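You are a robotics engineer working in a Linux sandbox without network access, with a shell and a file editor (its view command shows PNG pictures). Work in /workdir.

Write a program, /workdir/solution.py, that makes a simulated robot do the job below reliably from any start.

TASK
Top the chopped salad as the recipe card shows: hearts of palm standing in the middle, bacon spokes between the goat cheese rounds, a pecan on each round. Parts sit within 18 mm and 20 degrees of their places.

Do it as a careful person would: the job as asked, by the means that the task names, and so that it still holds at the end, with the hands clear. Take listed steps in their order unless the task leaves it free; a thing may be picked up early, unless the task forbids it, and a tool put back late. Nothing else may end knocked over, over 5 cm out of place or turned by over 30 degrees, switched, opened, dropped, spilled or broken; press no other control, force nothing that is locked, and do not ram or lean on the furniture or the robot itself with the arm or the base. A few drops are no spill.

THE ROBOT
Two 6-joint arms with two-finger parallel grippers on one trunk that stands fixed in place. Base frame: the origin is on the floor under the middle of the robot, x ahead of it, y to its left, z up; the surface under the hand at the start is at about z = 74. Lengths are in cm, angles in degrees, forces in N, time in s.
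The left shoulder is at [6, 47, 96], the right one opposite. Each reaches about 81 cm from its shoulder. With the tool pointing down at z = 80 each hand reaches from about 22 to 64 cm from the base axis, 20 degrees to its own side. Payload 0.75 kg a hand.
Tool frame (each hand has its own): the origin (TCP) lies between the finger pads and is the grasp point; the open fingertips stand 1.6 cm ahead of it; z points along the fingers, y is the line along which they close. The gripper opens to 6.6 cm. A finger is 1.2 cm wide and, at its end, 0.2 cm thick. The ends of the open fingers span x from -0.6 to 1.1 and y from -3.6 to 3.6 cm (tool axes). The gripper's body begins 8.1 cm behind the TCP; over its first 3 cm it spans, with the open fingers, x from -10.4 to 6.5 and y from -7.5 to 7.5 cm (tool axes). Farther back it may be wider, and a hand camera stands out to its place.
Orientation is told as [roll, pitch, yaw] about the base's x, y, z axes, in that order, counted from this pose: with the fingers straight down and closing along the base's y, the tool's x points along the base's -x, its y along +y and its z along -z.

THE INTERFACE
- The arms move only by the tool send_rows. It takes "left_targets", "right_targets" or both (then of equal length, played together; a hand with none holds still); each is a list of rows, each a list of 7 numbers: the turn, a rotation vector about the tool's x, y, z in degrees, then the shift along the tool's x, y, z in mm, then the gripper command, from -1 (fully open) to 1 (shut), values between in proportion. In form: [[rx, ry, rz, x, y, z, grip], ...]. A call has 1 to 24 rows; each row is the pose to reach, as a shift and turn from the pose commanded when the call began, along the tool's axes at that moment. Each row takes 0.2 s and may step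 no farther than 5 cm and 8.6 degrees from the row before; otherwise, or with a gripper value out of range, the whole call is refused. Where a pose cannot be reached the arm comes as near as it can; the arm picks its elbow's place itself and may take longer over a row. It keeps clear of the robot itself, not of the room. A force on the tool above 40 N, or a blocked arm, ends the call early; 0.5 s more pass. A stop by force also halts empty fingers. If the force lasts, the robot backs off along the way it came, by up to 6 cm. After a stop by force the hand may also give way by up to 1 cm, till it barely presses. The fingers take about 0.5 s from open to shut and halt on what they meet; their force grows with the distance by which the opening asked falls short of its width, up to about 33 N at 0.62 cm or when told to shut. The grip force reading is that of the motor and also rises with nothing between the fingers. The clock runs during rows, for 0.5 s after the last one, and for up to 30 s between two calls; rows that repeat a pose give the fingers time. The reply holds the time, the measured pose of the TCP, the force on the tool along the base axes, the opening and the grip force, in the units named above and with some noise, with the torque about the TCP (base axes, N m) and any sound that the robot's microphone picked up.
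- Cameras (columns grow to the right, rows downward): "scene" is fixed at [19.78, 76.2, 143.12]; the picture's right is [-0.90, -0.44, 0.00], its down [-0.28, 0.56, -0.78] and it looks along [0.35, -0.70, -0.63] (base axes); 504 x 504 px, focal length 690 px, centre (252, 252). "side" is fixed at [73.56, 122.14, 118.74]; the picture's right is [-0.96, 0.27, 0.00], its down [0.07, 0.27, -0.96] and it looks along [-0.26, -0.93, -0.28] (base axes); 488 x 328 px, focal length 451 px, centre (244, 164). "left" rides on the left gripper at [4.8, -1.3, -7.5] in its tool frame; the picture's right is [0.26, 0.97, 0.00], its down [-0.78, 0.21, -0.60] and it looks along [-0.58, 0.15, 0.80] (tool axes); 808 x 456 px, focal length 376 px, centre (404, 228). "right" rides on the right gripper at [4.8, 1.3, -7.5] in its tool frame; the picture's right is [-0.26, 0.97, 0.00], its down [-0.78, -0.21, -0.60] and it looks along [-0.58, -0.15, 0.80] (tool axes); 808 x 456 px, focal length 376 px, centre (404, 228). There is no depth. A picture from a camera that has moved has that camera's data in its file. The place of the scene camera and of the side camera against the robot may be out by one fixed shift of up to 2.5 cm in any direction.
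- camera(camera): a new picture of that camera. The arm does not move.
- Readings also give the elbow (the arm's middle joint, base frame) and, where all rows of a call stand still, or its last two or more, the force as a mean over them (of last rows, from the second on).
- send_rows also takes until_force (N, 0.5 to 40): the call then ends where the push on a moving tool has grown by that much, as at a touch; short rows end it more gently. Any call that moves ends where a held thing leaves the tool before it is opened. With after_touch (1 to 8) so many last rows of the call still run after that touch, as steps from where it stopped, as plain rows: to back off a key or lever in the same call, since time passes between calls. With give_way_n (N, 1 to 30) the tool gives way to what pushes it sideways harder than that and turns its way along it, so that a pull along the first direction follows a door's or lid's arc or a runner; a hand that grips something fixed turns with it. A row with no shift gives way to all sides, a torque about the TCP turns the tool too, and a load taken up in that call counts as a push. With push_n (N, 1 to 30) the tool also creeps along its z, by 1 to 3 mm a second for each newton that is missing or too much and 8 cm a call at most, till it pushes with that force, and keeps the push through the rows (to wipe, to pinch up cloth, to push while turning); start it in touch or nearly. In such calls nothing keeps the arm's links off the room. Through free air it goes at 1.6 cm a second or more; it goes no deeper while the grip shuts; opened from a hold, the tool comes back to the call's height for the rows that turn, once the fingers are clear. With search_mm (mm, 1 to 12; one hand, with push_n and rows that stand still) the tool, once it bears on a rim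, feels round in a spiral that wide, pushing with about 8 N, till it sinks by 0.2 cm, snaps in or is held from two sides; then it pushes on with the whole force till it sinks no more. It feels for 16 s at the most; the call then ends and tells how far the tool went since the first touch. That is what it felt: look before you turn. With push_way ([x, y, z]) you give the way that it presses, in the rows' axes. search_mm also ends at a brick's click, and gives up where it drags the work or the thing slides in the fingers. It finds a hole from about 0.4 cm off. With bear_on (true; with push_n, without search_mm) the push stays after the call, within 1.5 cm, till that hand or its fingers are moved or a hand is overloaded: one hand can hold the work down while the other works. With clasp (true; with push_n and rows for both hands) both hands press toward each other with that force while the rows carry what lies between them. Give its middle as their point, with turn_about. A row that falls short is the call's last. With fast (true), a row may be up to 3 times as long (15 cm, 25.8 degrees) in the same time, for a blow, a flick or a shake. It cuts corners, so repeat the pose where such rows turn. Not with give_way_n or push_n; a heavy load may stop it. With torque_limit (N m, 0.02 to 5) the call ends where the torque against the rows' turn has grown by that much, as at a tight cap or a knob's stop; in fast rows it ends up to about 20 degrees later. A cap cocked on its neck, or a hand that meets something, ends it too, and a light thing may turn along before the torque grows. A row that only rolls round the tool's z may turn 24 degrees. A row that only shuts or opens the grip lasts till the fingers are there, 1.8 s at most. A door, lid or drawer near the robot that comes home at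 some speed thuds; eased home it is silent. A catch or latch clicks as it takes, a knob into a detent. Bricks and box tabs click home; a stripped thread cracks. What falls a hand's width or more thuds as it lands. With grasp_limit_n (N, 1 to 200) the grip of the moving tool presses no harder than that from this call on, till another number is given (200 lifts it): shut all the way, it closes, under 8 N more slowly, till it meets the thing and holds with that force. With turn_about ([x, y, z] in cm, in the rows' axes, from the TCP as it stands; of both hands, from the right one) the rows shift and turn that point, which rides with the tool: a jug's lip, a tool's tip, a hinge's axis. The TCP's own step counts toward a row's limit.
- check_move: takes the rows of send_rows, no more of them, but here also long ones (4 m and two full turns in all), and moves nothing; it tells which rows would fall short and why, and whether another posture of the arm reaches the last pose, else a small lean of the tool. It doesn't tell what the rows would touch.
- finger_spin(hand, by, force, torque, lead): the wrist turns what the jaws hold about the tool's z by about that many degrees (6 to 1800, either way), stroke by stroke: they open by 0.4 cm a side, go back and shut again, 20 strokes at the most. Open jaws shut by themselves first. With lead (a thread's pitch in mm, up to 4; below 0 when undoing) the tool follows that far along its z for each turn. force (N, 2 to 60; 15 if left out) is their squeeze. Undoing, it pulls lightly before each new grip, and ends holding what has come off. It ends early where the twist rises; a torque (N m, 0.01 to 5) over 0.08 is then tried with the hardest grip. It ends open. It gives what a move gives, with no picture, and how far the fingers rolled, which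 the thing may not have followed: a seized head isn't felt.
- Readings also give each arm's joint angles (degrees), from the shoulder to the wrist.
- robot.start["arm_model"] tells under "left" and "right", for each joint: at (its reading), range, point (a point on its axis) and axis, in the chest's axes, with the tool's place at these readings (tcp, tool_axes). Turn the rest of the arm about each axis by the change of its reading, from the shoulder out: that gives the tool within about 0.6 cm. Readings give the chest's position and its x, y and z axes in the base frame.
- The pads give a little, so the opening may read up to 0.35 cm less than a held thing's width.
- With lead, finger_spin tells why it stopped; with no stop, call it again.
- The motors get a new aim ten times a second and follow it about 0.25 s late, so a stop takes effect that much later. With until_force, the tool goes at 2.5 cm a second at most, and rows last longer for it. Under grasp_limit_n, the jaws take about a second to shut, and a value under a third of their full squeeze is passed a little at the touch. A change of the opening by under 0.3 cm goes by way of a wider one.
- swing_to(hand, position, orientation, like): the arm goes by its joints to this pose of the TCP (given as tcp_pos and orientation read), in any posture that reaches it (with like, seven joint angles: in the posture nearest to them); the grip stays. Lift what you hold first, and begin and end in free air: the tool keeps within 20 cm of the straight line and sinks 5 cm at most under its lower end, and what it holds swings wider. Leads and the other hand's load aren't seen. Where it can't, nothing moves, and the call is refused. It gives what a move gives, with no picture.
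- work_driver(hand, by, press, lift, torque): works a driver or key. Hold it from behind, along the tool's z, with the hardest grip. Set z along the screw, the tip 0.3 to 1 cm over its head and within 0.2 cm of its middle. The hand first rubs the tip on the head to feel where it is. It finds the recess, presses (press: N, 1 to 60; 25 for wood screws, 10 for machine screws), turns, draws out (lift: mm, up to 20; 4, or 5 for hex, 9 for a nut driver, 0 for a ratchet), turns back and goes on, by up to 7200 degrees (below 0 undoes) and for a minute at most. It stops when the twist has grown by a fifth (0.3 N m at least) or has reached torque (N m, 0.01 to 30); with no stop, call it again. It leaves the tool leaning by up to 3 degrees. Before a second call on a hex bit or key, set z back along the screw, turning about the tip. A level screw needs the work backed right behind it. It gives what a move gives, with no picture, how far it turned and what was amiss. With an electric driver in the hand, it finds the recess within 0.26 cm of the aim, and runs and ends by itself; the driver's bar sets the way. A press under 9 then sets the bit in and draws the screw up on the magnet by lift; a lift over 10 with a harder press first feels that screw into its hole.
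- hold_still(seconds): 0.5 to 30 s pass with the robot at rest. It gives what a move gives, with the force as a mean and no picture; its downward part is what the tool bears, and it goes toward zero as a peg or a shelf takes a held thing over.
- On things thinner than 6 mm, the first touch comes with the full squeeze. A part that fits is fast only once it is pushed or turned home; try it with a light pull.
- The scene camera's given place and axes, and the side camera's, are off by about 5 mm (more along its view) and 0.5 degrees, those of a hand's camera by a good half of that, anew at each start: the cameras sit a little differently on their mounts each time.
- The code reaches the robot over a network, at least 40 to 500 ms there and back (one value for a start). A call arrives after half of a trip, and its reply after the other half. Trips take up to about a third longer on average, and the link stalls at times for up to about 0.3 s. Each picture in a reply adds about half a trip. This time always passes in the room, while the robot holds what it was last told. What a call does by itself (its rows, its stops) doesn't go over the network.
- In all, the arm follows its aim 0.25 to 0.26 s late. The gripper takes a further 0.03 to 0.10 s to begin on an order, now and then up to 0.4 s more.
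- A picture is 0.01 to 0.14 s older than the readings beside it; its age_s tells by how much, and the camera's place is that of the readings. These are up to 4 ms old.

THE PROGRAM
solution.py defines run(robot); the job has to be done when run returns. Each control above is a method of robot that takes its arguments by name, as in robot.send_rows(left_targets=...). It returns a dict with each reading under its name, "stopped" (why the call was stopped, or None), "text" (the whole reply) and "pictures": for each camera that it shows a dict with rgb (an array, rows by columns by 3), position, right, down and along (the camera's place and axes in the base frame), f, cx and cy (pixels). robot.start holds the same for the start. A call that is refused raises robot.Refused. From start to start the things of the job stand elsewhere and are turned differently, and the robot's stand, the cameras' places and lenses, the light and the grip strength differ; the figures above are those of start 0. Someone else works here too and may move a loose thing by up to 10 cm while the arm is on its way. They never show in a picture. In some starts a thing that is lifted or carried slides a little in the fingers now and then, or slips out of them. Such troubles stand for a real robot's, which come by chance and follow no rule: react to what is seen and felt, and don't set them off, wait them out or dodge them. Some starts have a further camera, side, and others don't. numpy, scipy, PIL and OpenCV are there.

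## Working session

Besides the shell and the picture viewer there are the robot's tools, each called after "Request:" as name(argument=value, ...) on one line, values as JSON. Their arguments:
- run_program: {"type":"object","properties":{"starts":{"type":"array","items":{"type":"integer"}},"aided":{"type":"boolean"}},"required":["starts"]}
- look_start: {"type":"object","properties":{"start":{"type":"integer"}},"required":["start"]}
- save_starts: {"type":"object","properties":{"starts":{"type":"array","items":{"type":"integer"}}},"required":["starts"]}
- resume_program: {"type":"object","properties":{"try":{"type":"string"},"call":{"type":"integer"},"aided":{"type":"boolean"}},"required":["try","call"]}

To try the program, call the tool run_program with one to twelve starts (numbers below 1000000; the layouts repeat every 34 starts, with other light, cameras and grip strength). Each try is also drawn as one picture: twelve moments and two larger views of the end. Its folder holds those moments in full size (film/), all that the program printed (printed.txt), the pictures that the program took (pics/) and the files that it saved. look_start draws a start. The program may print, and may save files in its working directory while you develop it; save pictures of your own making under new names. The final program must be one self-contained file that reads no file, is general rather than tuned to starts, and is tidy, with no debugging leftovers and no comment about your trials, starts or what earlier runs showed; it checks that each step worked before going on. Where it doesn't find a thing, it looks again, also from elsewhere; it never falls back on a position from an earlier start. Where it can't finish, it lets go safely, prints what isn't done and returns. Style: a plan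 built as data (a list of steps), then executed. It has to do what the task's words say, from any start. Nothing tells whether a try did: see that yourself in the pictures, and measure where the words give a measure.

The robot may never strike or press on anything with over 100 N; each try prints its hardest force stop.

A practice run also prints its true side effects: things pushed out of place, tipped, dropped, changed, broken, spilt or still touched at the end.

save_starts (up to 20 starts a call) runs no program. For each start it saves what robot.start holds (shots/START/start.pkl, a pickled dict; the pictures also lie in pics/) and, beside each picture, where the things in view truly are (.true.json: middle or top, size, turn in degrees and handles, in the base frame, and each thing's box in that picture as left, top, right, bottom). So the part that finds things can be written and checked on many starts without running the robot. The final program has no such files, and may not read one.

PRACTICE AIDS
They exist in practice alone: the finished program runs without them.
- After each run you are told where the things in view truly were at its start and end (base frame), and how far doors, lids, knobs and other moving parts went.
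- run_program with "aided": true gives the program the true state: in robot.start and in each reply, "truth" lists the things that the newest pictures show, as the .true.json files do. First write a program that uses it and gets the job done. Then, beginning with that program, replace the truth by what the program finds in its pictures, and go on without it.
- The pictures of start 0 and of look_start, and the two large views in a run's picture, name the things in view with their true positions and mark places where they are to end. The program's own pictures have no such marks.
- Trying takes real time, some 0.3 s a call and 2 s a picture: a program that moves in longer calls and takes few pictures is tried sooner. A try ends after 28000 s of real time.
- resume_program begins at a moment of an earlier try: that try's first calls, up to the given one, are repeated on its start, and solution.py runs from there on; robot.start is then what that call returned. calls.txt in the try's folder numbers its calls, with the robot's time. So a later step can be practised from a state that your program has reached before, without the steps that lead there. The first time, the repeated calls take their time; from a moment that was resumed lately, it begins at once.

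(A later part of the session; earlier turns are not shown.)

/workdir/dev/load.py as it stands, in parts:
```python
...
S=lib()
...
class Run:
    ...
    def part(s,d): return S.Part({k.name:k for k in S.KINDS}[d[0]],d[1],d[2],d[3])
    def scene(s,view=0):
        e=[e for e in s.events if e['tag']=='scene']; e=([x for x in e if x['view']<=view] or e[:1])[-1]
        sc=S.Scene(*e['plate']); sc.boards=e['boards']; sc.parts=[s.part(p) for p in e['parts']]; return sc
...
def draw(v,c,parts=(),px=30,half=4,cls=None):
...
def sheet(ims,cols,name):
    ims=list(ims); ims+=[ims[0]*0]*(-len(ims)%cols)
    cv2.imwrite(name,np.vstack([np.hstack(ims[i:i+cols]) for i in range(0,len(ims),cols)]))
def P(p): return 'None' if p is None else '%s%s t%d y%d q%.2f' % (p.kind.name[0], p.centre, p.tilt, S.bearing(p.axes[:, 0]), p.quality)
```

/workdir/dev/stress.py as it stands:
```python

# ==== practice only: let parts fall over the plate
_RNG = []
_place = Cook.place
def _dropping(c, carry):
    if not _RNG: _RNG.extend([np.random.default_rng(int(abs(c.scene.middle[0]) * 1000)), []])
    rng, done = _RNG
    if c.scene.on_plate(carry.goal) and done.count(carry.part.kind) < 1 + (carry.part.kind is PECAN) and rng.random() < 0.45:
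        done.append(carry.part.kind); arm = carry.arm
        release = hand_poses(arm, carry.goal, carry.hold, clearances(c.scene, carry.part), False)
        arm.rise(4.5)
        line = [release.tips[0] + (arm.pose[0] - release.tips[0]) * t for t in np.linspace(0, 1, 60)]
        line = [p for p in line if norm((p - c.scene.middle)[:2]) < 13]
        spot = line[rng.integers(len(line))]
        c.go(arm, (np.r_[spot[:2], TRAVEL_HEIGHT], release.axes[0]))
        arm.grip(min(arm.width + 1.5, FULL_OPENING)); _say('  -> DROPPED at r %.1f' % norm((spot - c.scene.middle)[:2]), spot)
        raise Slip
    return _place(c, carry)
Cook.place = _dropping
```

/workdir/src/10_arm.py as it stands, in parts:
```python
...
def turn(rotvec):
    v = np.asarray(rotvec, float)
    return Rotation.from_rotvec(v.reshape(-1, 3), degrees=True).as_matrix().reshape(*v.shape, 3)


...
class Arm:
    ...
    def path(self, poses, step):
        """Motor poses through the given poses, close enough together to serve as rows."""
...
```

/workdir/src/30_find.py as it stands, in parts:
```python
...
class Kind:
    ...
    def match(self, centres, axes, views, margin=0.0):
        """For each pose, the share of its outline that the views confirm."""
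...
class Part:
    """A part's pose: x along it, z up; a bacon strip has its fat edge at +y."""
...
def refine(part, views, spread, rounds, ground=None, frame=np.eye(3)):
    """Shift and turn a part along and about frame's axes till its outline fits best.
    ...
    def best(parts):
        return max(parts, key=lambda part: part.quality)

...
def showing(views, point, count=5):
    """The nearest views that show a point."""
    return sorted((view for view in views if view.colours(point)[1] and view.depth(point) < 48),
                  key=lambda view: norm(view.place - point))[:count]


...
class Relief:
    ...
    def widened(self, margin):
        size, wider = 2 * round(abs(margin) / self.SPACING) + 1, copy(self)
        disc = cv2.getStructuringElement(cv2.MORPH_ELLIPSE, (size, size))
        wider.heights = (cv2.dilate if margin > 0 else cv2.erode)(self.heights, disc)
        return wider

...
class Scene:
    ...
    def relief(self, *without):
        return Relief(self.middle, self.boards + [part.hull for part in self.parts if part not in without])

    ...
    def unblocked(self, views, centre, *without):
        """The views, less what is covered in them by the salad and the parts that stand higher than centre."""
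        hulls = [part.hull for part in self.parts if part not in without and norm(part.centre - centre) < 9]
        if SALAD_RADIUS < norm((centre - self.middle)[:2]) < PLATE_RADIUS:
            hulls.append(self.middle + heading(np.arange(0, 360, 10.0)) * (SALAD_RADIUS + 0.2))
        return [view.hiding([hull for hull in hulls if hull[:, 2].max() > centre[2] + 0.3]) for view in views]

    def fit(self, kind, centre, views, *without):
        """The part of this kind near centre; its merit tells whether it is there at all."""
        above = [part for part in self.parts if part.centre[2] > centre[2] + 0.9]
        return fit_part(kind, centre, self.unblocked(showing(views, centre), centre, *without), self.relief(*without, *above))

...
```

```bash
cd /workdir; cat > /tmp/o6.py <<'E'
import sys; sys.path.insert(0,'dev')
from load import *
ims=[]
def show(name,letter,near,lo,n=6):
    r=Run(name); sc=r.scene()
    vs=[r[i] for i in range(r.n-lo,r.n)]
    T=[t for v in vs for t in v.truth or [] if t['name'][0]==letter and np.linalg.norm(np.array(t['centre'])-near)<1][-1]; print(name,{k:T[k] for k in T if k not in('box','name')}, sc.middle)
    for v in (S.showing(vs,np.array(near),n)*n)[:n]: ims.append(draw(v,np.array(near)+[0,-.4,0],px=26,half=4.5))
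show('021_start26','g',[37.8,-11.3,75.9],30)
show('021_start28','b',[41.0,5.4,76.4],40)
show('021_start29','b',[44.2,-0.1,76.0],6)
show('021_start27','c',[62.1,4.1,77.8],40)
sheet(ims,6,'/tmp/a.png')
E
OMP_NUM_THREADS=1 python3 /tmp/o6.py
```

```text
021_start26 {'centre': [37.8, -11.3, 75.9], 'size': [3.8, 3.8, 1.6], 'yaw': -17.0, 'tilt': 90, 'foot_top_z': [73.7, 78.1]} [53.9  0.3 76.8]
021_start28 {'centre': [41.0, 5.4, 76.4], 'size': [6.2, 2.2, 1.0], 'yaw': 84.0, 'tilt': 61, 'foot_top_z': [75.1, 77.7]} [51.3  5.1 76.8]
021_start29 {'centre': [44.2, -0.1, 76.0], 'size': [6.2, 2.2, 1.0], 'yaw': -48.0, 'tilt': 160, 'foot_top_z': [75.0, 76.9]} [53.   5.2 76.8]
021_start27 {'centre': [62.1, 4.1, 77.8], 'size': [3.6, 2.1, 0.9], 'yaw': -41.0, 'tilt': 57, 'foot_top_z': [76.7, 78.9]} [57.3  4.8 76.8]
```

View /tmp/a.png

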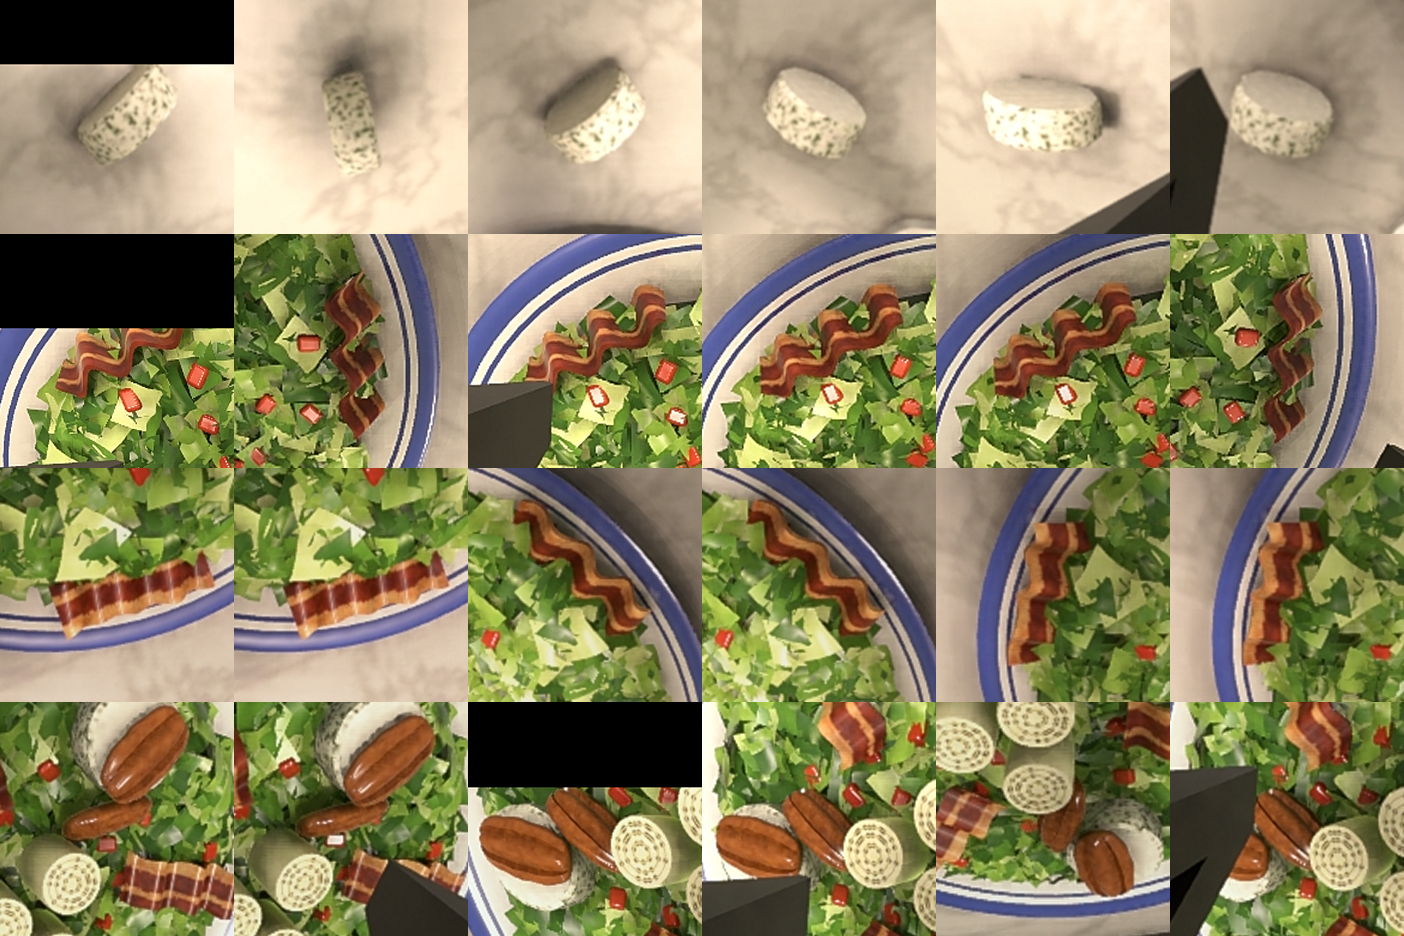

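```bash
cd /workdir; grep -l "left the tool" runs/*/trace.txt runs/*/printed.txt runs/*/calls.txt 2>/dev/null; cat > dev/s3.py <<'E'
# width history of every carry: does the held part slide or creep?
import sys; sys.path.insert(0,'dev')
from load import *
for p in sorted(sum((glob.glob('runs/'+a) for a in sys.argv[1:]),[])):
    if not os.path.exists(p+'/log.pkl'): continue
    d=pickle.load(open(p+'/log.pkl','rb')); C=d.get('calls') or []; cur=[]; out=[]
    for n,c in C:
        k=c['rows']; side='left' if 'left_targets' in k else 'right'; g=k[side+'_targets'][-1][6]
        if g>0.99: cur.append((n,c[side+'_width'],c[side+'_finger_force'],'grasp_limit_n' in k,c['stopped'] and 'left the' in c['stopped']))
        elif cur:
            w=[x for x in cur if not x[3]]
            if w and (np.ptp([x[1] for x in w])>0.07 or any(x[4] for x in cur)): out.append('call %d: '%cur[0][0]+' '.join('%.2f/%d%s'%(x[1],x[2],'!' if x[4] else '') for x in cur))
            cur=[]
    if out: print(p[5:],*out,sep='\n   ')
E
OMP_NUM_THREADS=1 python3 dev/s3.py '01[3489]_*' '020_*' '021_*' | cut -c1-200
```

```text
runs/013_start12/trace.txt
runs/014_start12/trace.txt
runs/014_start5/trace.txt
runs/020_start39/trace.txtTraceback (most recent call last):
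  File "/workdir/dev/s3.py", line 8, in <module>
    k=c['rows']; side='left' if 'left_targets' in k else 'right'; g=k[side+'_targets'][-1][6]
      ~^^^^^^^^
KeyError: 'rows'
```

```bash
cd /workdir; sed -i "s/^    for n,c in C:/    for n,c in [x for x in C if 'rows' in x[1]]:/" dev/s3.py; OMP_NUM_THREADS=1 python3 dev/s3.py '01[3489]_*' '020_*' '021_*' | cut -c1-200; for r in 013_start12 014_start12 014_start5; do grep -B5 -A1 "left the tool" runs/$r/trace.txt | sed -E 's/ +/ /g' | cut -c1-150; done
```

```text
019_start44
   call 224: 2.20/10 2.20/9 2.20/10 2.20/9 2.20/9 2.20/9 2.13/10 2.14/10 2.14/9
020_start39
   call 420: 3.22/10 3.22/9 3.22/9 3.22/9 3.21/9 3.21/9 2.01/0! 0.00/5 0.00/5
   call 503: 2.94/10 2.83/9 2.82/9 1.78/1!
   call 524: 1.74/5! 0.00/0 0.00/0 0.00/0
   call 547: 2.92/9 2.68/9 2.31/9 2.26/10 2.21/9 2.08/9
   call 904: 2.62/9 2.25/9 2.05/9 2.05/9 1.81/10
 723.0 placed p[33.12 -8.91 74.45] t0 y89 q1.00 err [0.12 0.09 0. ] TRUE[32.5 -9. 74.5] t0 y91
 723.0 PICK call 363 left cost 2.2 p[33.12 -8.91 74.45] t0 y89 q1.00 => p[63.63 4.69 78.85] t0 y0 q0.00
 732.7 confirm p[33.17 -8.96 74.45] t0 y89 q1.00 TRUE[32.5 -9. 74.5] t0 y91
 741.1 ease [33.17 -8.96 74.46] lean37 slack 9.3 short [ 0.09 -0.06 0.23] calls 7 aim-pose [ 0.06 -0.04 0.48] F [2.1, -3.2, -3.2]
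 744.0 picked True w 1.96
 749.3 !call 377 stopped in row 16 (left hand): the held thing left the tool; the commanded pose is now the measured one [2.6, -1.5, -0.6] w 0.79 ['he
 757.4 AGAIN p[33.17 -8.96 74.45] t0 y89 q1.00 [63.35 4.2 75. ]
--
 977.6 placed p[32.9 -8.84 74.45] t0 y90 q0.99 err [-0.1 0.16 -0. ] TRUE[32.2 -8.9 74.5] t0 y90
 977.6 PICK call 476 left cost 2.3 p[32.9 -8.84 74.45] t0 y90 q0.99 => p[63.62 4.63 78.85] t0 y0 q0.00
 987.8 confirm p[32.91 -8.88 74.45] t0 y90 q1.00 TRUE[32.2 -8.9 74.5] t0 y90
 992.6 ease [32.91 -8.88 74.45] lean37 slack 9.6 short [ 0.02 0.06 -0.07] calls 3 aim-pose [-0.04 -0.22 -0.45] F [-2.1, 4.5, 2.1]
 995.4 picked True w 1.98
1006.3 !call 487 stopped in row 20 (left hand): the held thing left the tool; the commanded pose is now the measured one [6.4, -6.1, -0.5] w 0.74 ['st
1008.9 AGAIN p[32.91 -8.88 74.45] t0 y90 q1.00 [63.32 4.29 75. ]
 816.5 PICK call 396 right cost 3.0 p[ 46.71 -29.54 75.36] t0 y2 q0.92 => p[33. 0. 74.45] t0 y0 q0.00
 825.5 confirm p[ 46.96 -29.33 75.36] t0 y3 q0.99 TRUE[ 46.4 -29.4 75.5] t0 y3
 830.0 ease [ 46.96 -29.33 74.82] lean0 slack 14.8 short [ 0.04 -0.08 -0.17] calls 3 aim-pose [ 0.24 -0.12 -0.65] F [-7.2, -2.8, 8.3]
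 831.6 picked True w 2.04
 836.5 hold w 2.01 shift [0.42 0.03 0.08] turn [ 0. -0. -1.86]
 839.3 !call 406 stopped in row 5 (right hand): the held thing left the tool; the commanded pose is now the measured one [3.3, 4.7, 0.6] w 0.0 ['stopp
 840.7 AGAIN call 407 p[32.71 0.03 74.45] t0 y3 q0.99
 764.5 placed True p[65.05 -5.47 78.85] t0 y-1 q1.00 err [ 0.09 -0.09 0. ] TRUE[65. -4.7 78.9] t0 y1
 764.5 PICK call 410 right cost 1.9 p[ 41.54 -42.41 75.35] t0 y0 q0.99 => p[55.12 0.94 78.85] t0 y117 q0.00
 769.0 confirm p[ 42.04 -42.09 75.36] t0 y0 q0.98 TRUE[ 42.4 -41.5 75.5] t0 y0
 774.6 ease [ 42.04 -41.76 75.15] lean37 slack 18.5 short [-0.18 0.26 -0.27] calls 4 aim-pose [-0.62 -0.58 -0.97] F [-1.4, -6.0, 14.1]
 776.2 picked True w 3.45
 780.9 !call 419 stopped in row 14 (right hand): the held thing left the tool; the commanded pose is now the measured one [-0.5, -0.6, 0.5] w 1.56 ['s
 782.2 AGAIN call 420 p[ 44.1 -32.92 75.45] t0 y0 q0.98
```

```bash
cd /workdir; cat > /tmp/o7.py <<'E'
import sys; sys.path.insert(0,'dev')
from load import *
from numpy.linalg import norm
ims=[]
def test(name,kind,near,starts):
    r=Run(name); sc=r.scene(10**6 if 0 else 0); near=np.array(near)
    c=[x for x in r.events if x['tag']=='confirm'][-1]; sc.parts=[r.part(d) for d in c['parts'] if norm(d[1]-near)>1.5 and not (d[0]==kind.name and norm(d[1]-c['prior'][1])<1)]
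    for lo,hi in starts:
        vs=[r[i] for i in range(r.n-lo,r.n-hi)]; sv=sc.unblocked(S.showing(vs,near),near); rel=sc.relief(); g=rel.widened(-.4),rel.widened(.4)
        p=sc.fit(kind,near,vs); best=[]
        for yaw in range(0,180,30):
            for roll in (-60,-30,0,30,60,90):
                best.append(S.refine(S.Part(kind,near,S.turn(S.UP*yaw)@S.turn([roll,0,0])),sv,[.3,.3,.3,10,10,10],4,g))
        b=max(best,key=lambda p:p.quality); b=S.refine(b,sv,[.2,.2,.2,6,6,6],8,g)
        print(name,len(sv),'fit',P(p),'| exhaustive',P(b),'raw %.2f'%kind.match(b.centre[None],b.axes[None],sv)[0])
        for v in (sv*3)[:3]: ims.append(draw(v,near,[b,p],px=26,half=4.5))
test('021_start26',S.CHEESE,[37.7,-11.7,75.9],[(40,0)])
test('021_start28',S.BACON,[41.0,5.4,76.4],[(40,0)])
test('021_start29',S.BACON,[44.2,-1.4,76.0],[(3,0)])
test('021_start27',S.PECAN,[61.9,4.1,77.8],[(40,0)])
sheet(ims,6,'/tmp/a.png')
E
OMP_NUM_THREADS=1 python3 /tmp/o7.py
```

```text
021_start26 5 fit g[ 37.53 -11.54  75.76] t89 y159 q0.27 | exhaustive g[ 37.54 -11.58  75.78] t87 y-19 q0.40 raw 0.40
021_start28 5 fit b[42.3   4.98 77.26] t35 y-134 q0.83 | exhaustive b[40.83  5.6  76.46] t57 y87 q0.70 raw 0.70
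021_start29 3 fit b[44.35 -1.01 76.52] t29 y128 q0.86 | exhaustive b[44.36 -1.   76.56] t28 y127 q0.86 raw 0.86
021_start27 5 fit p[62.26  4.52 78.64] t89 y148 q0.51 | exhaustive p[61.88  4.22 77.98] t45 y137 q0.75 raw 0.86
```

View /tmp/a.png

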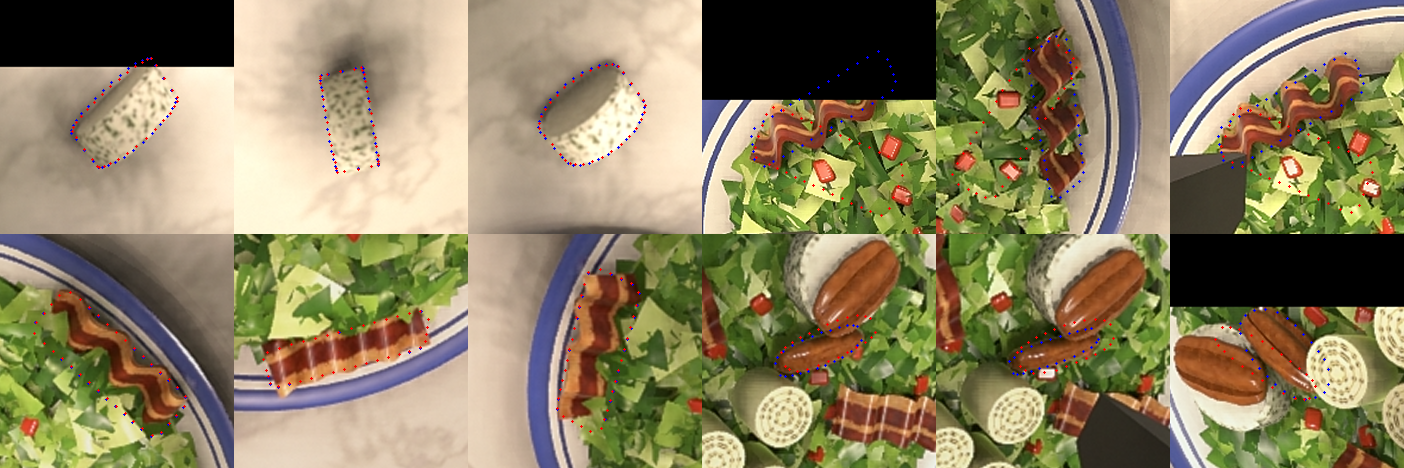

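```bash
cd /workdir; grep -E "study g\[ *3[78]\." runs/021_start26/trace.txt | sed -E 's/ +/ /g' | cut -c1-150; grep -n "masked\[\|masked,\|\[:, 3\]" src/*.py | cut -c1-170
```

```text
1081.2 study g[ 37.53 -11.5 75.75] t89 y-17 q0.31 -> g[ 37.55 -11.54 75.78] t89 y160 q0.29 TRUE[ 37.8 -11.3 75.9] t90 y-17
1253.9 study g[ 37.66 -11.49 74.97] t0 y-12 q0.34 -> g[ 37.57 -11.57 75.76] t89 y159 q0.29 TRUE[ 37.8 -11.3 75.9] t90 y-17
1434.9 study g[ 37.65 -11.57 75.02] t0 y-33 q0.35 -> g[ 37.54 -11.55 75.81] t89 y-18 q0.29 TRUE[ 37.8 -11.3 75.9] t90 y-17
1591.7 study g[ 37.68 -11.39 74.95] t0 y-23 q0.36 -> g[ 37.57 -11.55 75.8 ] t89 y-19 q0.29 TRUE[ 37.8 -11.3 75.9] t90 y-17
src/20_view.py:78:        values = sample(self.masked, self.project(points))
src/20_view.py:92:        view.masked[dilate(hidden, 3), 3] = 0
src/20_view.py:204:    values = np.concatenate([sample(view.masked, view.project(table)).reshape(-1, 4) for view in views if view.arm is arm])
src/20_view.py:205:    values = values[(values[:, 3] > 250) & (values[:, :3].max(axis=1) > 80), :3]
```

```bash
cd /workdir && ls && wc -l src/*.py && cat build.sh && ls runs 2>/dev/null | tail -20
```

```text
build.sh
cache
dev
pics
runs
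shots
solution.py
src
src_013
src_014
src_019
start0
  282 src/10_arm.py
  224 src/20_view.py
  427 src/30_find.py
  180 src/40_plan.py
  328 src/50_job.py
 1441 total
#!/bin/bash
cd /workdir
python3 - "$@" <<'P'
import glob,sys
s='\n\n'.join(open(f).read().strip('\n')+'\n' for f in sorted(glob.glob('src/*.py')))
if 'dev' in sys.argv: s+=open('dev/trace.py').read()
if 'stress' in sys.argv: s+=open('dev/stress.py').read()
open('solution.py','w').write(s); compile(s,'solution.py','exec'); print(len(s.splitlines()),'lines')
P
019_start37
019_start39
019_start40
019_start44
019_start49
019_start52
019_start55
019_start57
020_start11
020_start13
020_start16
020_start17
020_start2
020_start20
020_start39
020_start9
021_start26
021_start27
021_start28
021_start29
```

```bash
cd /workdir && cat src/20_view.py
```

```text
# ---------------------------------------------------------------- pictures and calibration

# Outline of a finger in the tool frame: x, distance outward from its pad, z.
FINGER = np.array([[-0.15, 0, 1.6], [0.9, 0, 1.6], [-0.15, 0.2, 1.6], [0.9, 0.2, 1.6],
                   [-0.9, 0, -3.4], [2.2, 0, -3.4], [-0.9, 2.0, -3.4], [2.2, 2.0, -3.4],
                   [-1.3, 0, -5.5], [3.1, 0, -5.5], [-1.3, 2.7, -5.5], [3.1, 2.7, -5.5]])
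OPPONENTS = np.array([[1 / 3, 0, 1], [1 / 3, 1, -1], [1 / 3, -1, 0]], np.float32)


def camera_axes(picture):
    axes = np.transpose([picture["right"], picture["down"], picture["along"]])
    return Rotation.from_matrix(axes).as_matrix()


def dilate(mask, size):
    disc = cv2.getStructuringElement(cv2.MORPH_ELLIPSE, (size, size))
    return cv2.dilate(mask.astype(np.uint8), disc) > 0


def blur(image, sigma):
    return cv2.GaussianBlur(image.astype(np.float32), (0, 0), sigma)


def sample(image, pixels):
    """The image's values at any array of pixel positions; zero outside it."""
    count = pixels.size // 2
    block = np.zeros((count // 512 + 1, 512, 2), np.float32)
    block.reshape(-1, 2)[:count] = np.clip(pixels, -9999, 9999).reshape(-1, 2)
    values = cv2.remap(image, block, None, cv2.INTER_LINEAR).reshape(-1, *image.shape[2:])[:count]
    return values.reshape(*pixels.shape[:-1], *image.shape[2:]).astype(np.float32)


def flat_grid(middle, half, spacing, height):
    """Level points around middle, indexed by x and then by y."""
    xs, ys = (m + np.arange(-round(h / spacing), round(h / spacing) + 1) * spacing
              for m, h in zip(middle, np.broadcast_to(half, 2)))
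    return np.stack(np.broadcast_arrays(xs[:, None], ys[None], height), axis=-1)


class View:
    """A hand camera's picture, with the camera's calibrated pose."""

    def __init__(self, arm, picture):
        self.arm, self.rgb, self.width = arm, picture["rgb"], arm.width
        self.focal, self.centre = picture["f"], np.array([picture["cx"], picture["cy"]]) - 0.5
        axes = camera_axes(picture) @ arm.mount_axes.T
        self.reading = (picture["position"] - axes @ arm.mount_place, axes)
        self.locate()
        fingers = np.zeros(self.rgb.shape[:2], np.uint8)
        for side in (-1, 1):
            outline = self.tip + ((FINGER + [0, self.width / 2, 0]) * [1, side, 1] - TIP) @ self.tool.T
            cv2.fillConvexPoly(fingers, cv2.convexHull(self.project(outline).astype(np.int32)), 1)
        clear = ~dilate(fingers | (dilate(fingers, 41) & self.dark_parts()), 9)
        self.masked = np.dstack([cv2.GaussianBlur(self.rgb, (0, 0), 0.7), clear.astype(np.uint8) * 255])

    def locate(self):
        self.place, self.axes = self.arm.true_camera(*self.reading, self.arm.errors)
        self.tip, self.tool = self.arm.true_pose(*self.reading)

    def depth(self, points):
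        return (points - self.place) @ self.axes[:, 2]

    def project(self, points):
        local = (points - self.place) @ self.axes
        return local[..., :2] / np.maximum(local[..., 2:], 0.05) * self.focal + self.centre

    def rays(self, pixels):
        """Directions of pixels in the camera's own axes."""
        flat = (pixels - self.centre) / self.focal
        return np.concatenate([flat, np.ones_like(flat[..., :1])], axis=-1)

    def on_level(self, pixels, height):
        rays = self.rays(pixels) @ self.axes.T
        return self.place + rays * (height - self.place[2]) / np.minimum(rays[..., 2:], -1e-3)

    def colours(self, points):
        """Brightness, yellowness and redness against the marble's, and whether each point is in view."""
        values = sample(self.masked, self.project(points))
        return np.log(values[..., :3] + 10) @ OPPONENTS - self.arm.marble, values[..., 3] > 250

    def glare(self, colours):
        """How nearly colours are washed out to plain white."""
        return ramp(np.exp(colours[..., 0] + self.arm.marble[0]) - 10, 244, 253)

    def hiding(self, hulls):
        """This view with the given bodies counted as out of view."""
        view, hidden = copy(self), np.zeros(self.rgb.shape[:2], np.uint8)
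        for hull in hulls:
            if self.depth(hull).min() > 1:
                cv2.fillConvexPoly(hidden, cv2.convexHull(self.project(hull).astype(np.int32)), 1)
        view.masked = self.masked.copy()
        view.masked[dilate(hidden, 3), 3] = 0
        return view

    def dark_parts(self):
        """The large dark regions that reach the picture's lower edge: the fingers."""
        value = blur(self.rgb.max(axis=2), 0.8)
        dark = ~dilate(value > np.percentile(value, 25) + 38, 3)
        count, labels = cv2.connectedComponents(dilate(dark, 3).astype(np.uint8))
        return np.isin(labels, [n for n in np.unique(labels[-1]) if n])

    def fingertip_corner(self, side):
        """Ray to the outer corner of an open finger's tip, or None if it doesn't stand out."""
        expected = self.project(self.tip + self.tool @ (TIP_CORNER * [1, side, 1] - TIP))
        pixels = np.argwhere(self.dark_parts())[:, ::-1]
        pixels = pixels[norm(pixels - expected, axis=1) < 55]
        if len(pixels) < 100:
            return None
        corner = pixels[np.argmax(pixels @ [-0.7 * side, -1])]
        return self.rays(corner.astype(float)) if norm(corner - expected) < 40 else None

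    def vein_features(self):
        """SIFT features of the bare marble, seen from above: table points, rays and descriptors."""
        scale, size = 11.0, 640
        middle = self.place[:2] + self.axes[:2, 2] * 14
        offsets = (np.arange(size) - size / 2) / scale
        grid = np.stack(np.broadcast_arrays(middle[0] + offsets[None], middle[1] + offsets[:, None], TABLE), axis=-1)
        colour = sample(blur(self.rgb, 0.8), self.project(grid))
        grey = colour.mean(axis=2)
        inside = (grid[..., 0] > 20) & (grid[..., 0] < 72) & (abs(grid[..., 1]) < 56) & (norm(grid - self.place, axis=2) < 48)
        inside &= grey > 65
        if inside.sum() < 5000:
            return None
        tint = colour / (grey[..., None] + 1)
        foreign = inside & (norm(tint - np.median(tint[inside], axis=0), axis=2) > 0.16)
        bare = (~dilate(~inside, 7) & ~dilate(~dilate(~foreign, 3), 25)).astype(np.float32)
        level = blur(grey * bare, 13) / (blur(bare, 13) + 1e-4)
        veins = np.clip(128 + 700 * bare * (grey / (level + 1) - 1), 0, 255).astype(np.uint8)
        keys, descriptors = cv2.SIFT_create(1200, contrastThreshold=0.012).detectAndCompute(
            veins, (~dilate(bare == 0, 9)).astype(np.uint8))
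        if len(keys) < 12:
            return None
        flat = middle + (np.array([key.pt for key in keys]) - size / 2) / scale
        return flat, self.rays(self.project(np.c_[flat, np.full(len(flat), TABLE)])), descriptors


def match_veins(first, second, radius):
    """Index pairs of features that show the same spot of the table."""
    near = (norm(first[0][:, None] - second[0][None], axis=2) < radius).astype(np.uint8)
    pairs = np.array([(m[0].queryIdx, m[0].trainIdx) for m in cv2.BFMatcher().knnMatch(first[2], second[2], 2, near)
                      if len(m) == 2 and m[0].distance < min(0.72 * m[1].distance, 270)])
    if len(pairs) < 10:
        return []
    _, agree = cv2.findHomography(first[0][pairs[:, 0]], second[0][pairs[:, 1]], cv2.RANSAC, 0.15)
    if agree is None or agree.sum() < 10:
        return []
    return np.random.default_rng(0).permutation(pairs[agree.ravel() > 0])[:30]


def calibrate(arms, views):
    """Fit the arms' joint offsets and camera mounts so that all views agree on the table.

    Returns the typical disagreement that is left.
    """
    features = [view.vein_features() for view in views]
    links = [(i, j, features[i][1][a], features[j][1][b]) for i, j in combinations(range(len(views)), 2)
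             if features[i] and features[j] for a, b in match_veins(features[i], features[j], 9.0)]
    if len(links) < 150:
        return np.inf
    first, second, first_rays, second_rays = map(np.array, zip(*links))
    own = [np.array([view.arm is arm for view in views]) for arm in arms]
    tcps, tools = (np.array(part) for part in zip(*[view.reading for view in views]))
    corners = []
    for n, side in product(range(len(arms)), (-1, 1)):
        seen = [view.fingertip_corner(side) for view in views if view.arm is arms[n] and view.width > FULL_OPENING - 0.1]
        seen = [ray for ray in seen if ray is not None]
        if seen:
            corners.append((n, TIP_CORNER * [1, side, 1], np.median(seen, axis=0)))
    spread = np.tile([0.6, 0.3, 0.4, 3, 3, 3] + [0.4] * 3 + [0.3, 0.3, 0.4], len(arms))

    def gaps(errors):
        places, axes = np.zeros_like(tcps), np.zeros_like(tools)
        for arm, mine, error in zip(arms, own, errors):
            places[mine], axes[mine] = arm.true_camera(tcps[mine], tools[mine], error)
        spots = []
        for index, rays in ((first, first_rays), (second, second_rays)):
            rays = apply(axes[index], rays)
            spots.append(places[index, :2] + rays[:, :2] * (TABLE - places[index, 2:]) / rays[:, 2:])
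        return spots[0] - spots[1]

    def residuals(flat, tolerance):
        errors = flat.reshape(-1, 12)
        gap = gaps(errors)
        size = np.maximum(norm(gap, axis=1, keepdims=True) / tolerance, 1e-6)
        parts = [(gap * np.sqrt(np.log1p(size ** 2)) / size / 0.3).ravel(), flat / spread]
        for n, corner, ray in corners:
            local = (corner - arms[n].mount_place - errors[n, 9:]) @ turn(errors[n, 6:9]) @ arms[n].mount_axes
            parts.append((local[:2] / local[2] - ray[:2]) / 0.004)
        return np.concatenate(parts)

    flat = np.concatenate([arm.errors for arm in arms])
    for tolerance in (2.0, 0.5, 0.15):
        flat = least_squares(residuals, flat, args=(tolerance,), x_scale=spread, max_nfev=25).x
    for arm, error in zip(arms, flat.reshape(-1, 12)):
        arm.errors = error
    for view in views:
        view.locate()
    return float(np.median(norm(gaps(flat.reshape(-1, 12)), axis=1)))


def balance(arm, views):
    """Take the marble's colour in this arm's camera as neutral."""
    table = flat_grid((46, 0), (24, 54), 1.0, TABLE)
    values = np.concatenate([sample(view.masked, view.project(table)).reshape(-1, 4) for view in views if view.arm is arm])
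    values = values[(values[:, 3] > 250) & (values[:, :3].max(axis=1) > 80), :3]
    colours = np.log(values + 10) @ OPPONENTS
    plain = (values.max(axis=1) < 250) & (norm(colours[:, 1:] - [0.11, 0.07], axis=1) < 0.16)
    if plain.sum() > 100:
        arm.marble = np.median(colours[plain], axis=0)


# Survey poses of the left hand, mirrored for the right: fingertips, lean, yaw.
SURVEY = [((34, 22, 91), (0, 0), -130), ((50, 30, 97), (-9, 4), -60), ((58, 30, 97), (19, -6), -30),
          ((58, 18, 97), (17, -10), 0), ((46, 42, 92), (-10, 1), 30), ((30, 26, 88), (0, 0), 60),
          ((38, 22, 97), (16, -12), 110), ((54, 10, 97), (16, -12), 110), ((58, 38, 97), (20, -3), 140),
          ((38, 34, 97), (19, -8), 120)]
REST = ((27, 40, 98), (0, 0), 0)


def mirrored(arm, pose):
    tip, lean, yaw = pose
    return np.multiply(tip, [1.0, arm.sign, 1]), leaning_axes(np.multiply(lean, [1, arm.sign]), yaw * arm.sign)
```

```bash
cd /workdir && cat src/10_arm.py
```

```text
"""Top the chopped salad as the recipe card shows.

Both hand cameras survey the table.  The same pictures calibrate the arms against the
marble's veins and locate the plate and the parts.  The recipe is a list of steps; each is
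carried out by planned picks and places, and is checked in new pictures.
Lengths are in cm, angles in degrees, all in the base frame unless told otherwise.
"""
from copy import copy
from dataclasses import dataclass
from itertools import combinations, islice, product

import cv2
import numpy as np
from numpy.linalg import norm
from scipy.optimize import least_squares, linear_sum_assignment
from scipy.spatial.transform import Rotation

# ---------------------------------------------------------------- geometry

TABLE = 74.0
UP = np.array([0.0, 0.0, 1.0])
DOWN = np.diag([-1.0, 1.0, -1.0])      # tool axes with the fingers straight down
TIP = np.array([0.38, 0.0, 1.6])       # the point between the fingertips, tool frame
TIP_CORNER = np.array([0.87, 3.35, 1.6])
FULL_OPENING = 6.6
TOUCH, JAM, SQUEEZE = 4.5, 18.0, 12.0  # forces in N
STIFFNESS = 13000.0                    # of the arm about its shoulder, in N cm per radian
TRUNK = 16.0                           # the wrist has to stay ahead of this x


def unit(v):
    return v / np.maximum(norm(v, axis=-1, keepdims=True), 1e-9)


def wrap(angle, period=360.0):
    return (angle + period / 2) % period - period / 2


def heading(angle):
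    a = np.radians(angle)
    return np.stack([np.cos(a), np.sin(a), 0 * a], axis=-1)


def bearing(v):
    return np.degrees(np.arctan2(v[..., 1], v[..., 0]))


def angle_between(a, b):
    return np.degrees(np.arccos(np.clip((unit(a) * unit(b)).sum(-1), -1, 1)))


def turn(rotvec):
    v = np.asarray(rotvec, float)
    return Rotation.from_rotvec(v.reshape(-1, 3), degrees=True).as_matrix().reshape(*v.shape, 3)


def rotvec_of(axes):
    return Rotation.from_matrix(axes).as_rotvec(degrees=True)


def apply(axes, v):
    return (axes @ np.asarray(v, float)[..., None])[..., 0]


def swing(a, b):
    """The shortest turn that takes direction a to direction b."""
    return turn(unit(np.cross(a, b)) * angle_between(a, b)[..., None])


def unlikeness(axes, others):
    """About the square of the angle between two sets of axes, in radians."""
    return 3 - (axes * others).sum(axis=(-2, -1))


def tool_axes(yaw, pitch=0.0, roll=0.0):
    """Tool axes whose closing line lies across yaw and is inclined by roll."""
    angles = np.stack(np.broadcast_arrays(yaw, roll, pitch), axis=-1)
    axes = Rotation.from_euler("ZXY", angles.reshape(-1, 3), degrees=True).as_matrix()
    return axes.reshape(*angles.shape, 3) @ DOWN


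def leaning_axes(lean, yaw):
    """Tool axes turned by yaw, then leant so that the fingers point along lean."""
    return turn([lean[1], -lean[0], 0]) @ turn(UP * yaw) @ DOWN


# ---------------------------------------------------------------- arms

class Trouble(Exception):
    """Something that keeps a step from being finished."""


class Slip(Exception):
    """A held part has left the fingers."""


class Arm:
    """One arm.  Poses are true poses of the point between the fingertips and the tool's axes."""

    def __init__(self, robot, side):
        self.robot, self.side, self.reply = robot, side, robot.start
        self.sign = 1 if side == "left" else -1
        model, chest = robot.start["arm_model"][side], np.array(robot.start["chest position"])
        points, tcp = np.array(model["point"]) + chest, np.array(model["tcp"]) + chest
        self.shoulder = points[1]
        self.upper, self.fore = norm(points[3] - points[1]), norm(points[5] - points[3])
        self.hand = norm(tcp - points[5])
        self.lowest = np.arcsin((points[3] - points[1])[2] / self.upper) - np.radians(model["range"][1][1] - model["at"][1])
        axes, picture = Rotation.from_matrix(np.transpose(model["tool_axes"])).as_matrix(), robot.start["pictures"][side]
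        self.mount_place = axes.T @ (picture["position"] - tcp)
        self.mount_axes = axes.T @ camera_axes(picture)
        self.errors = np.zeros(12)         # six joint offsets, the camera's turn and its shift
        self.marble = np.array([5.2, 0.11, 0.07], np.float32)
        self.aim = (tcp, DOWN)             # the commanded TCP pose, as the motors count it
        self.opening = FULL_OPENING
        self.load = 0.0                    # the width of the part in the fingers
        self.setbacks = []                 # poses at which a pick or a release went wrong

    def linkage(self, tcp, axes):
        """Axis and pivot of each of the six joints at a TCP pose."""
        wrist = tcp - self.hand * axes[..., 2]
        span = norm(wrist - self.shoulder, axis=-1, keepdims=True)
        out = (wrist - self.shoulder) / span
        across = unit(np.cross(UP, out))
        along = (self.upper ** 2 - self.fore ** 2 + span ** 2) / (2 * span)
        elbow = self.shoulder + along * out + np.sqrt(np.maximum(self.upper ** 2 - along ** 2, 0)) * np.cross(out, across)
        forearm = unit(wrist - elbow)
        hinge = unit(np.cross(forearm, axes[..., 2]))
        return [(UP, self.shoulder), (across, self.shoulder), (across, elbow),
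                (forearm, wrist), (hinge, wrist), (axes[..., 2], wrist)]

    def with_offsets(self, tcp, axes, offsets):
        for (axis, pivot), offset in zip(self.linkage(tcp, axes)[::-1], offsets[::-1]):
            change = turn(axis * offset)
            tcp, axes = pivot + apply(change, tcp - pivot), change @ axes
        return tcp, axes

    def true_camera(self, tcp, axes, errors):
        tcp, axes = self.with_offsets(tcp, axes, errors[:6])
        return tcp + apply(axes, self.mount_place + errors[9:]), axes @ turn(errors[6:9]) @ self.mount_axes

    def leeway(self, wrist):
        """How much farther the wrist could stretch, given how low the upper arm can go."""
        level, height = norm((wrist - self.shoulder)[..., :2], axis=-1), (wrist - self.shoulder)[..., 2]
        slope = np.maximum(np.arctan2(height, level), self.lowest)
        return self.fore - 0.6 - np.hypot(level - self.upper * np.cos(slope), height - self.upper * np.sin(slope))

    def slack(self, tip, axes):
        """The wrist's leeway at a pose; negative where the pose is out of bounds."""
        tcp = tip - apply(axes, TIP)
        _, (across, _), _, (forearm, wrist), (hinge, _), _ = self.linkage(tcp, axes)
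        bend = angle_between(forearm, axes[..., 2])
        fit = (angle_between(hinge, axes[..., 1]) < 163) & (angle_between(hinge, across) < 75)
        fit &= (bend > 15) & (bend < 118) & (norm((wrist - self.shoulder)[..., :2], axis=-1) > 17) & (wrist[..., 0] > TRUNK)
        return np.where(fit, self.leeway(wrist), -99.0)

    def reading(self):
        angles = Rotation.from_euler("xyz", self.reply[self.side + "_orientation"], degrees=True)
        return np.array(self.reply[self.side + "_tcp_pos"], float), angles.as_matrix() @ DOWN

    def true_pose(self, tcp, axes):
        tcp, axes = self.with_offsets(tcp, axes, self.errors[:6])
        return tcp + axes @ TIP, axes

    @property
    def pose(self):
        return self.true_pose(*self.reading())

    @property
    def aimed(self):
        return self.true_pose(*self.aim)

    @property
    def width(self):
        return self.reply[self.side + "_width"]

    @property
    def support(self):
        """The upward force on the hand, from its share across the arm: along it, the reading is mostly friction."""
        out = unit(self.reading()[0] - self.shoulder)
        across = UP - out * out[2]
        return across @ self.reply[self.side + "_contact_force"] / across[2]

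    def coordinates(self, tip, axes):
        """Place, lean and yaw, the yaw counted so that paths avoid the wrist's end stops."""
        lean = swing(-UP, axes[:, 2])
        tilt = rotvec_of(lean)
        outward = bearing(tip - (self.hand + TIP[2]) * axes[:, 2] - self.shoulder)
        return np.r_[tip, -tilt[1], tilt[0], outward + wrap(bearing(-(lean.T @ axes)[:, 0]) - outward)]

    def motor_pose(self, coordinates):
        """The TCP pose to command, leant outward as far as the arm's length calls for."""
        tip, lean, yaw = coordinates[:3], coordinates[3:5].copy(), coordinates[5]
        for _ in range(40):
            axes = leaning_axes(lean, yaw)
            wrist = tip - axes @ TIP - self.hand * axes[:, 2]
            excess = -self.leeway(wrist) - 0.3
            if excess < 0.01:
                break
            lean += unit((wrist - self.shoulder)[:2]) * min(2.5 * excess, 4.0)
        return self.with_offsets(tip - axes @ TIP, axes, -self.errors[:6])

    def path(self, poses, step):
        """Motor poses through the given poses, close enough together to serve as rows."""
        rows, here = [self.aim], self.coordinates(*self.aimed)
        for pose in poses:
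            there = self.coordinates(*pose)
            change = there - here
            count = int(max(norm(change[:3]) / step, (norm(change[3:5]) + abs(change[5])) / 7.5)) + 1
            for count in range(count, count + 30):
                leg = [self.motor_pose(here + change * (i + 1) / count) for i in range(count)]
                if all(norm(b[0] - a[0]) < 4.8 and norm(rotvec_of(a[1].T @ b[1])) < 8.3
                       for a, b in zip([rows[-1]] + leg, leg)):
                    break
            rows, here = rows + leg, there
        return rows[1:]

    def send(self, poses, openings, **options):
        """Play motor poses as rows.  Returns False if the robot did not play them to the end."""
        for first in range(0, len(poses), 20):
            chunk, (tcp, axes) = poses[first:first + 20], self.aim
            rows = [[*rotvec_of(axes.T @ a), *(axes.T @ (p - tcp) * 10), 1 - 2 * opening / FULL_OPENING]
                    for (p, a), opening in zip(chunk, openings[first:])]
            self.reply = self.robot.send_rows(**{self.side + "_targets": np.array(rows).tolist()}, **options)
            self.opening = openings[first + len(chunk) - 1]
            played = not self.reply["stopped"] and norm(self.reading()[0] - chunk[-1][0]) < 3.5
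            self.aim = chunk[-1] if played else self.reading()
            if self.width < self.load - 0.5 and not self.take_hold():
                raise Slip
            if not played:
                return False
        if norm(self.reading()[0] - self.aim[0]) > 1.5:     # more than the joints give: the robot has shifted its aim
            self.aim = self.reading()[0], self.aim[1]
        return True

    def move(self, *poses, opening=None, step=3.5, hold=1, **options):
        rows = self.path(poses, step)
        rows += [rows[-1]] * hold
        opening = self.opening if opening is None else float(np.clip(opening, 0, FULL_OPENING))
        return self.send(rows, [opening] * len(rows), **options)

    def ease_to(self, tip, axes, back, opening=None):
        """Come to a pose from tip + back, making up for how the soft joints trail their aim.

        The last part of the way is felt, and it ends where the hand comes to bear on something.
        """
        self.move((self.aimed[0] + tip + back - self.pose[0], axes), opening=opening, step=2.0)
        stops = 0
        for stage in [unit(back) * 0.7] + [0.0] * 5:
            if norm(tip - self.pose[0]) < 0.15 or self.support > TOUCH or stops > 1:
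                break
            played = self.move((self.aimed[0] + tip + stage - self.pose[0], axes), step=0.5, until_force=JAM)
            stops = 0 if played else stops + 1

    def rise(self, height):
        """Go straight up.  On any other line the soft joints would first slide the hand sideways."""
        tip, axes = self.aimed
        self.move((tip + height * UP, axes), step=1.2, hold=0)

    def grip(self, opening, **options):
        """Move the fingers, after easing off whatever the hand bears on so that they don't drag it."""
        self.load = 0.0
        if self.support > 0.6 * TOUCH:
            reach = (self.aim[0] - self.shoulder) * [1, 1, 0]
            lift = min((self.support - 1) * norm(reach) ** 2 / STIFFNESS, 1.4)
            self.send([(self.aim[0] + lift * (UP + 0.2 * unit(reach)), self.aim[1])], [self.opening])
        self.send([self.aim] * 3, [opening] * 3, **options)

    def take_hold(self):
        """Shut the fingers till they stand still.  Returns whether there is something between them."""
        for _ in range(4):
            before = self.width
            self.grip(0.0, grasp_limit_n=SQUEEZE)
            if self.width > before - 0.08:
                break
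        self.load = self.width if self.width > 0.5 else 0.0
        return self.load > 0

    def look(self):
        return View(self, self.robot.camera(camera=self.side)["pictures"][self.side])
```

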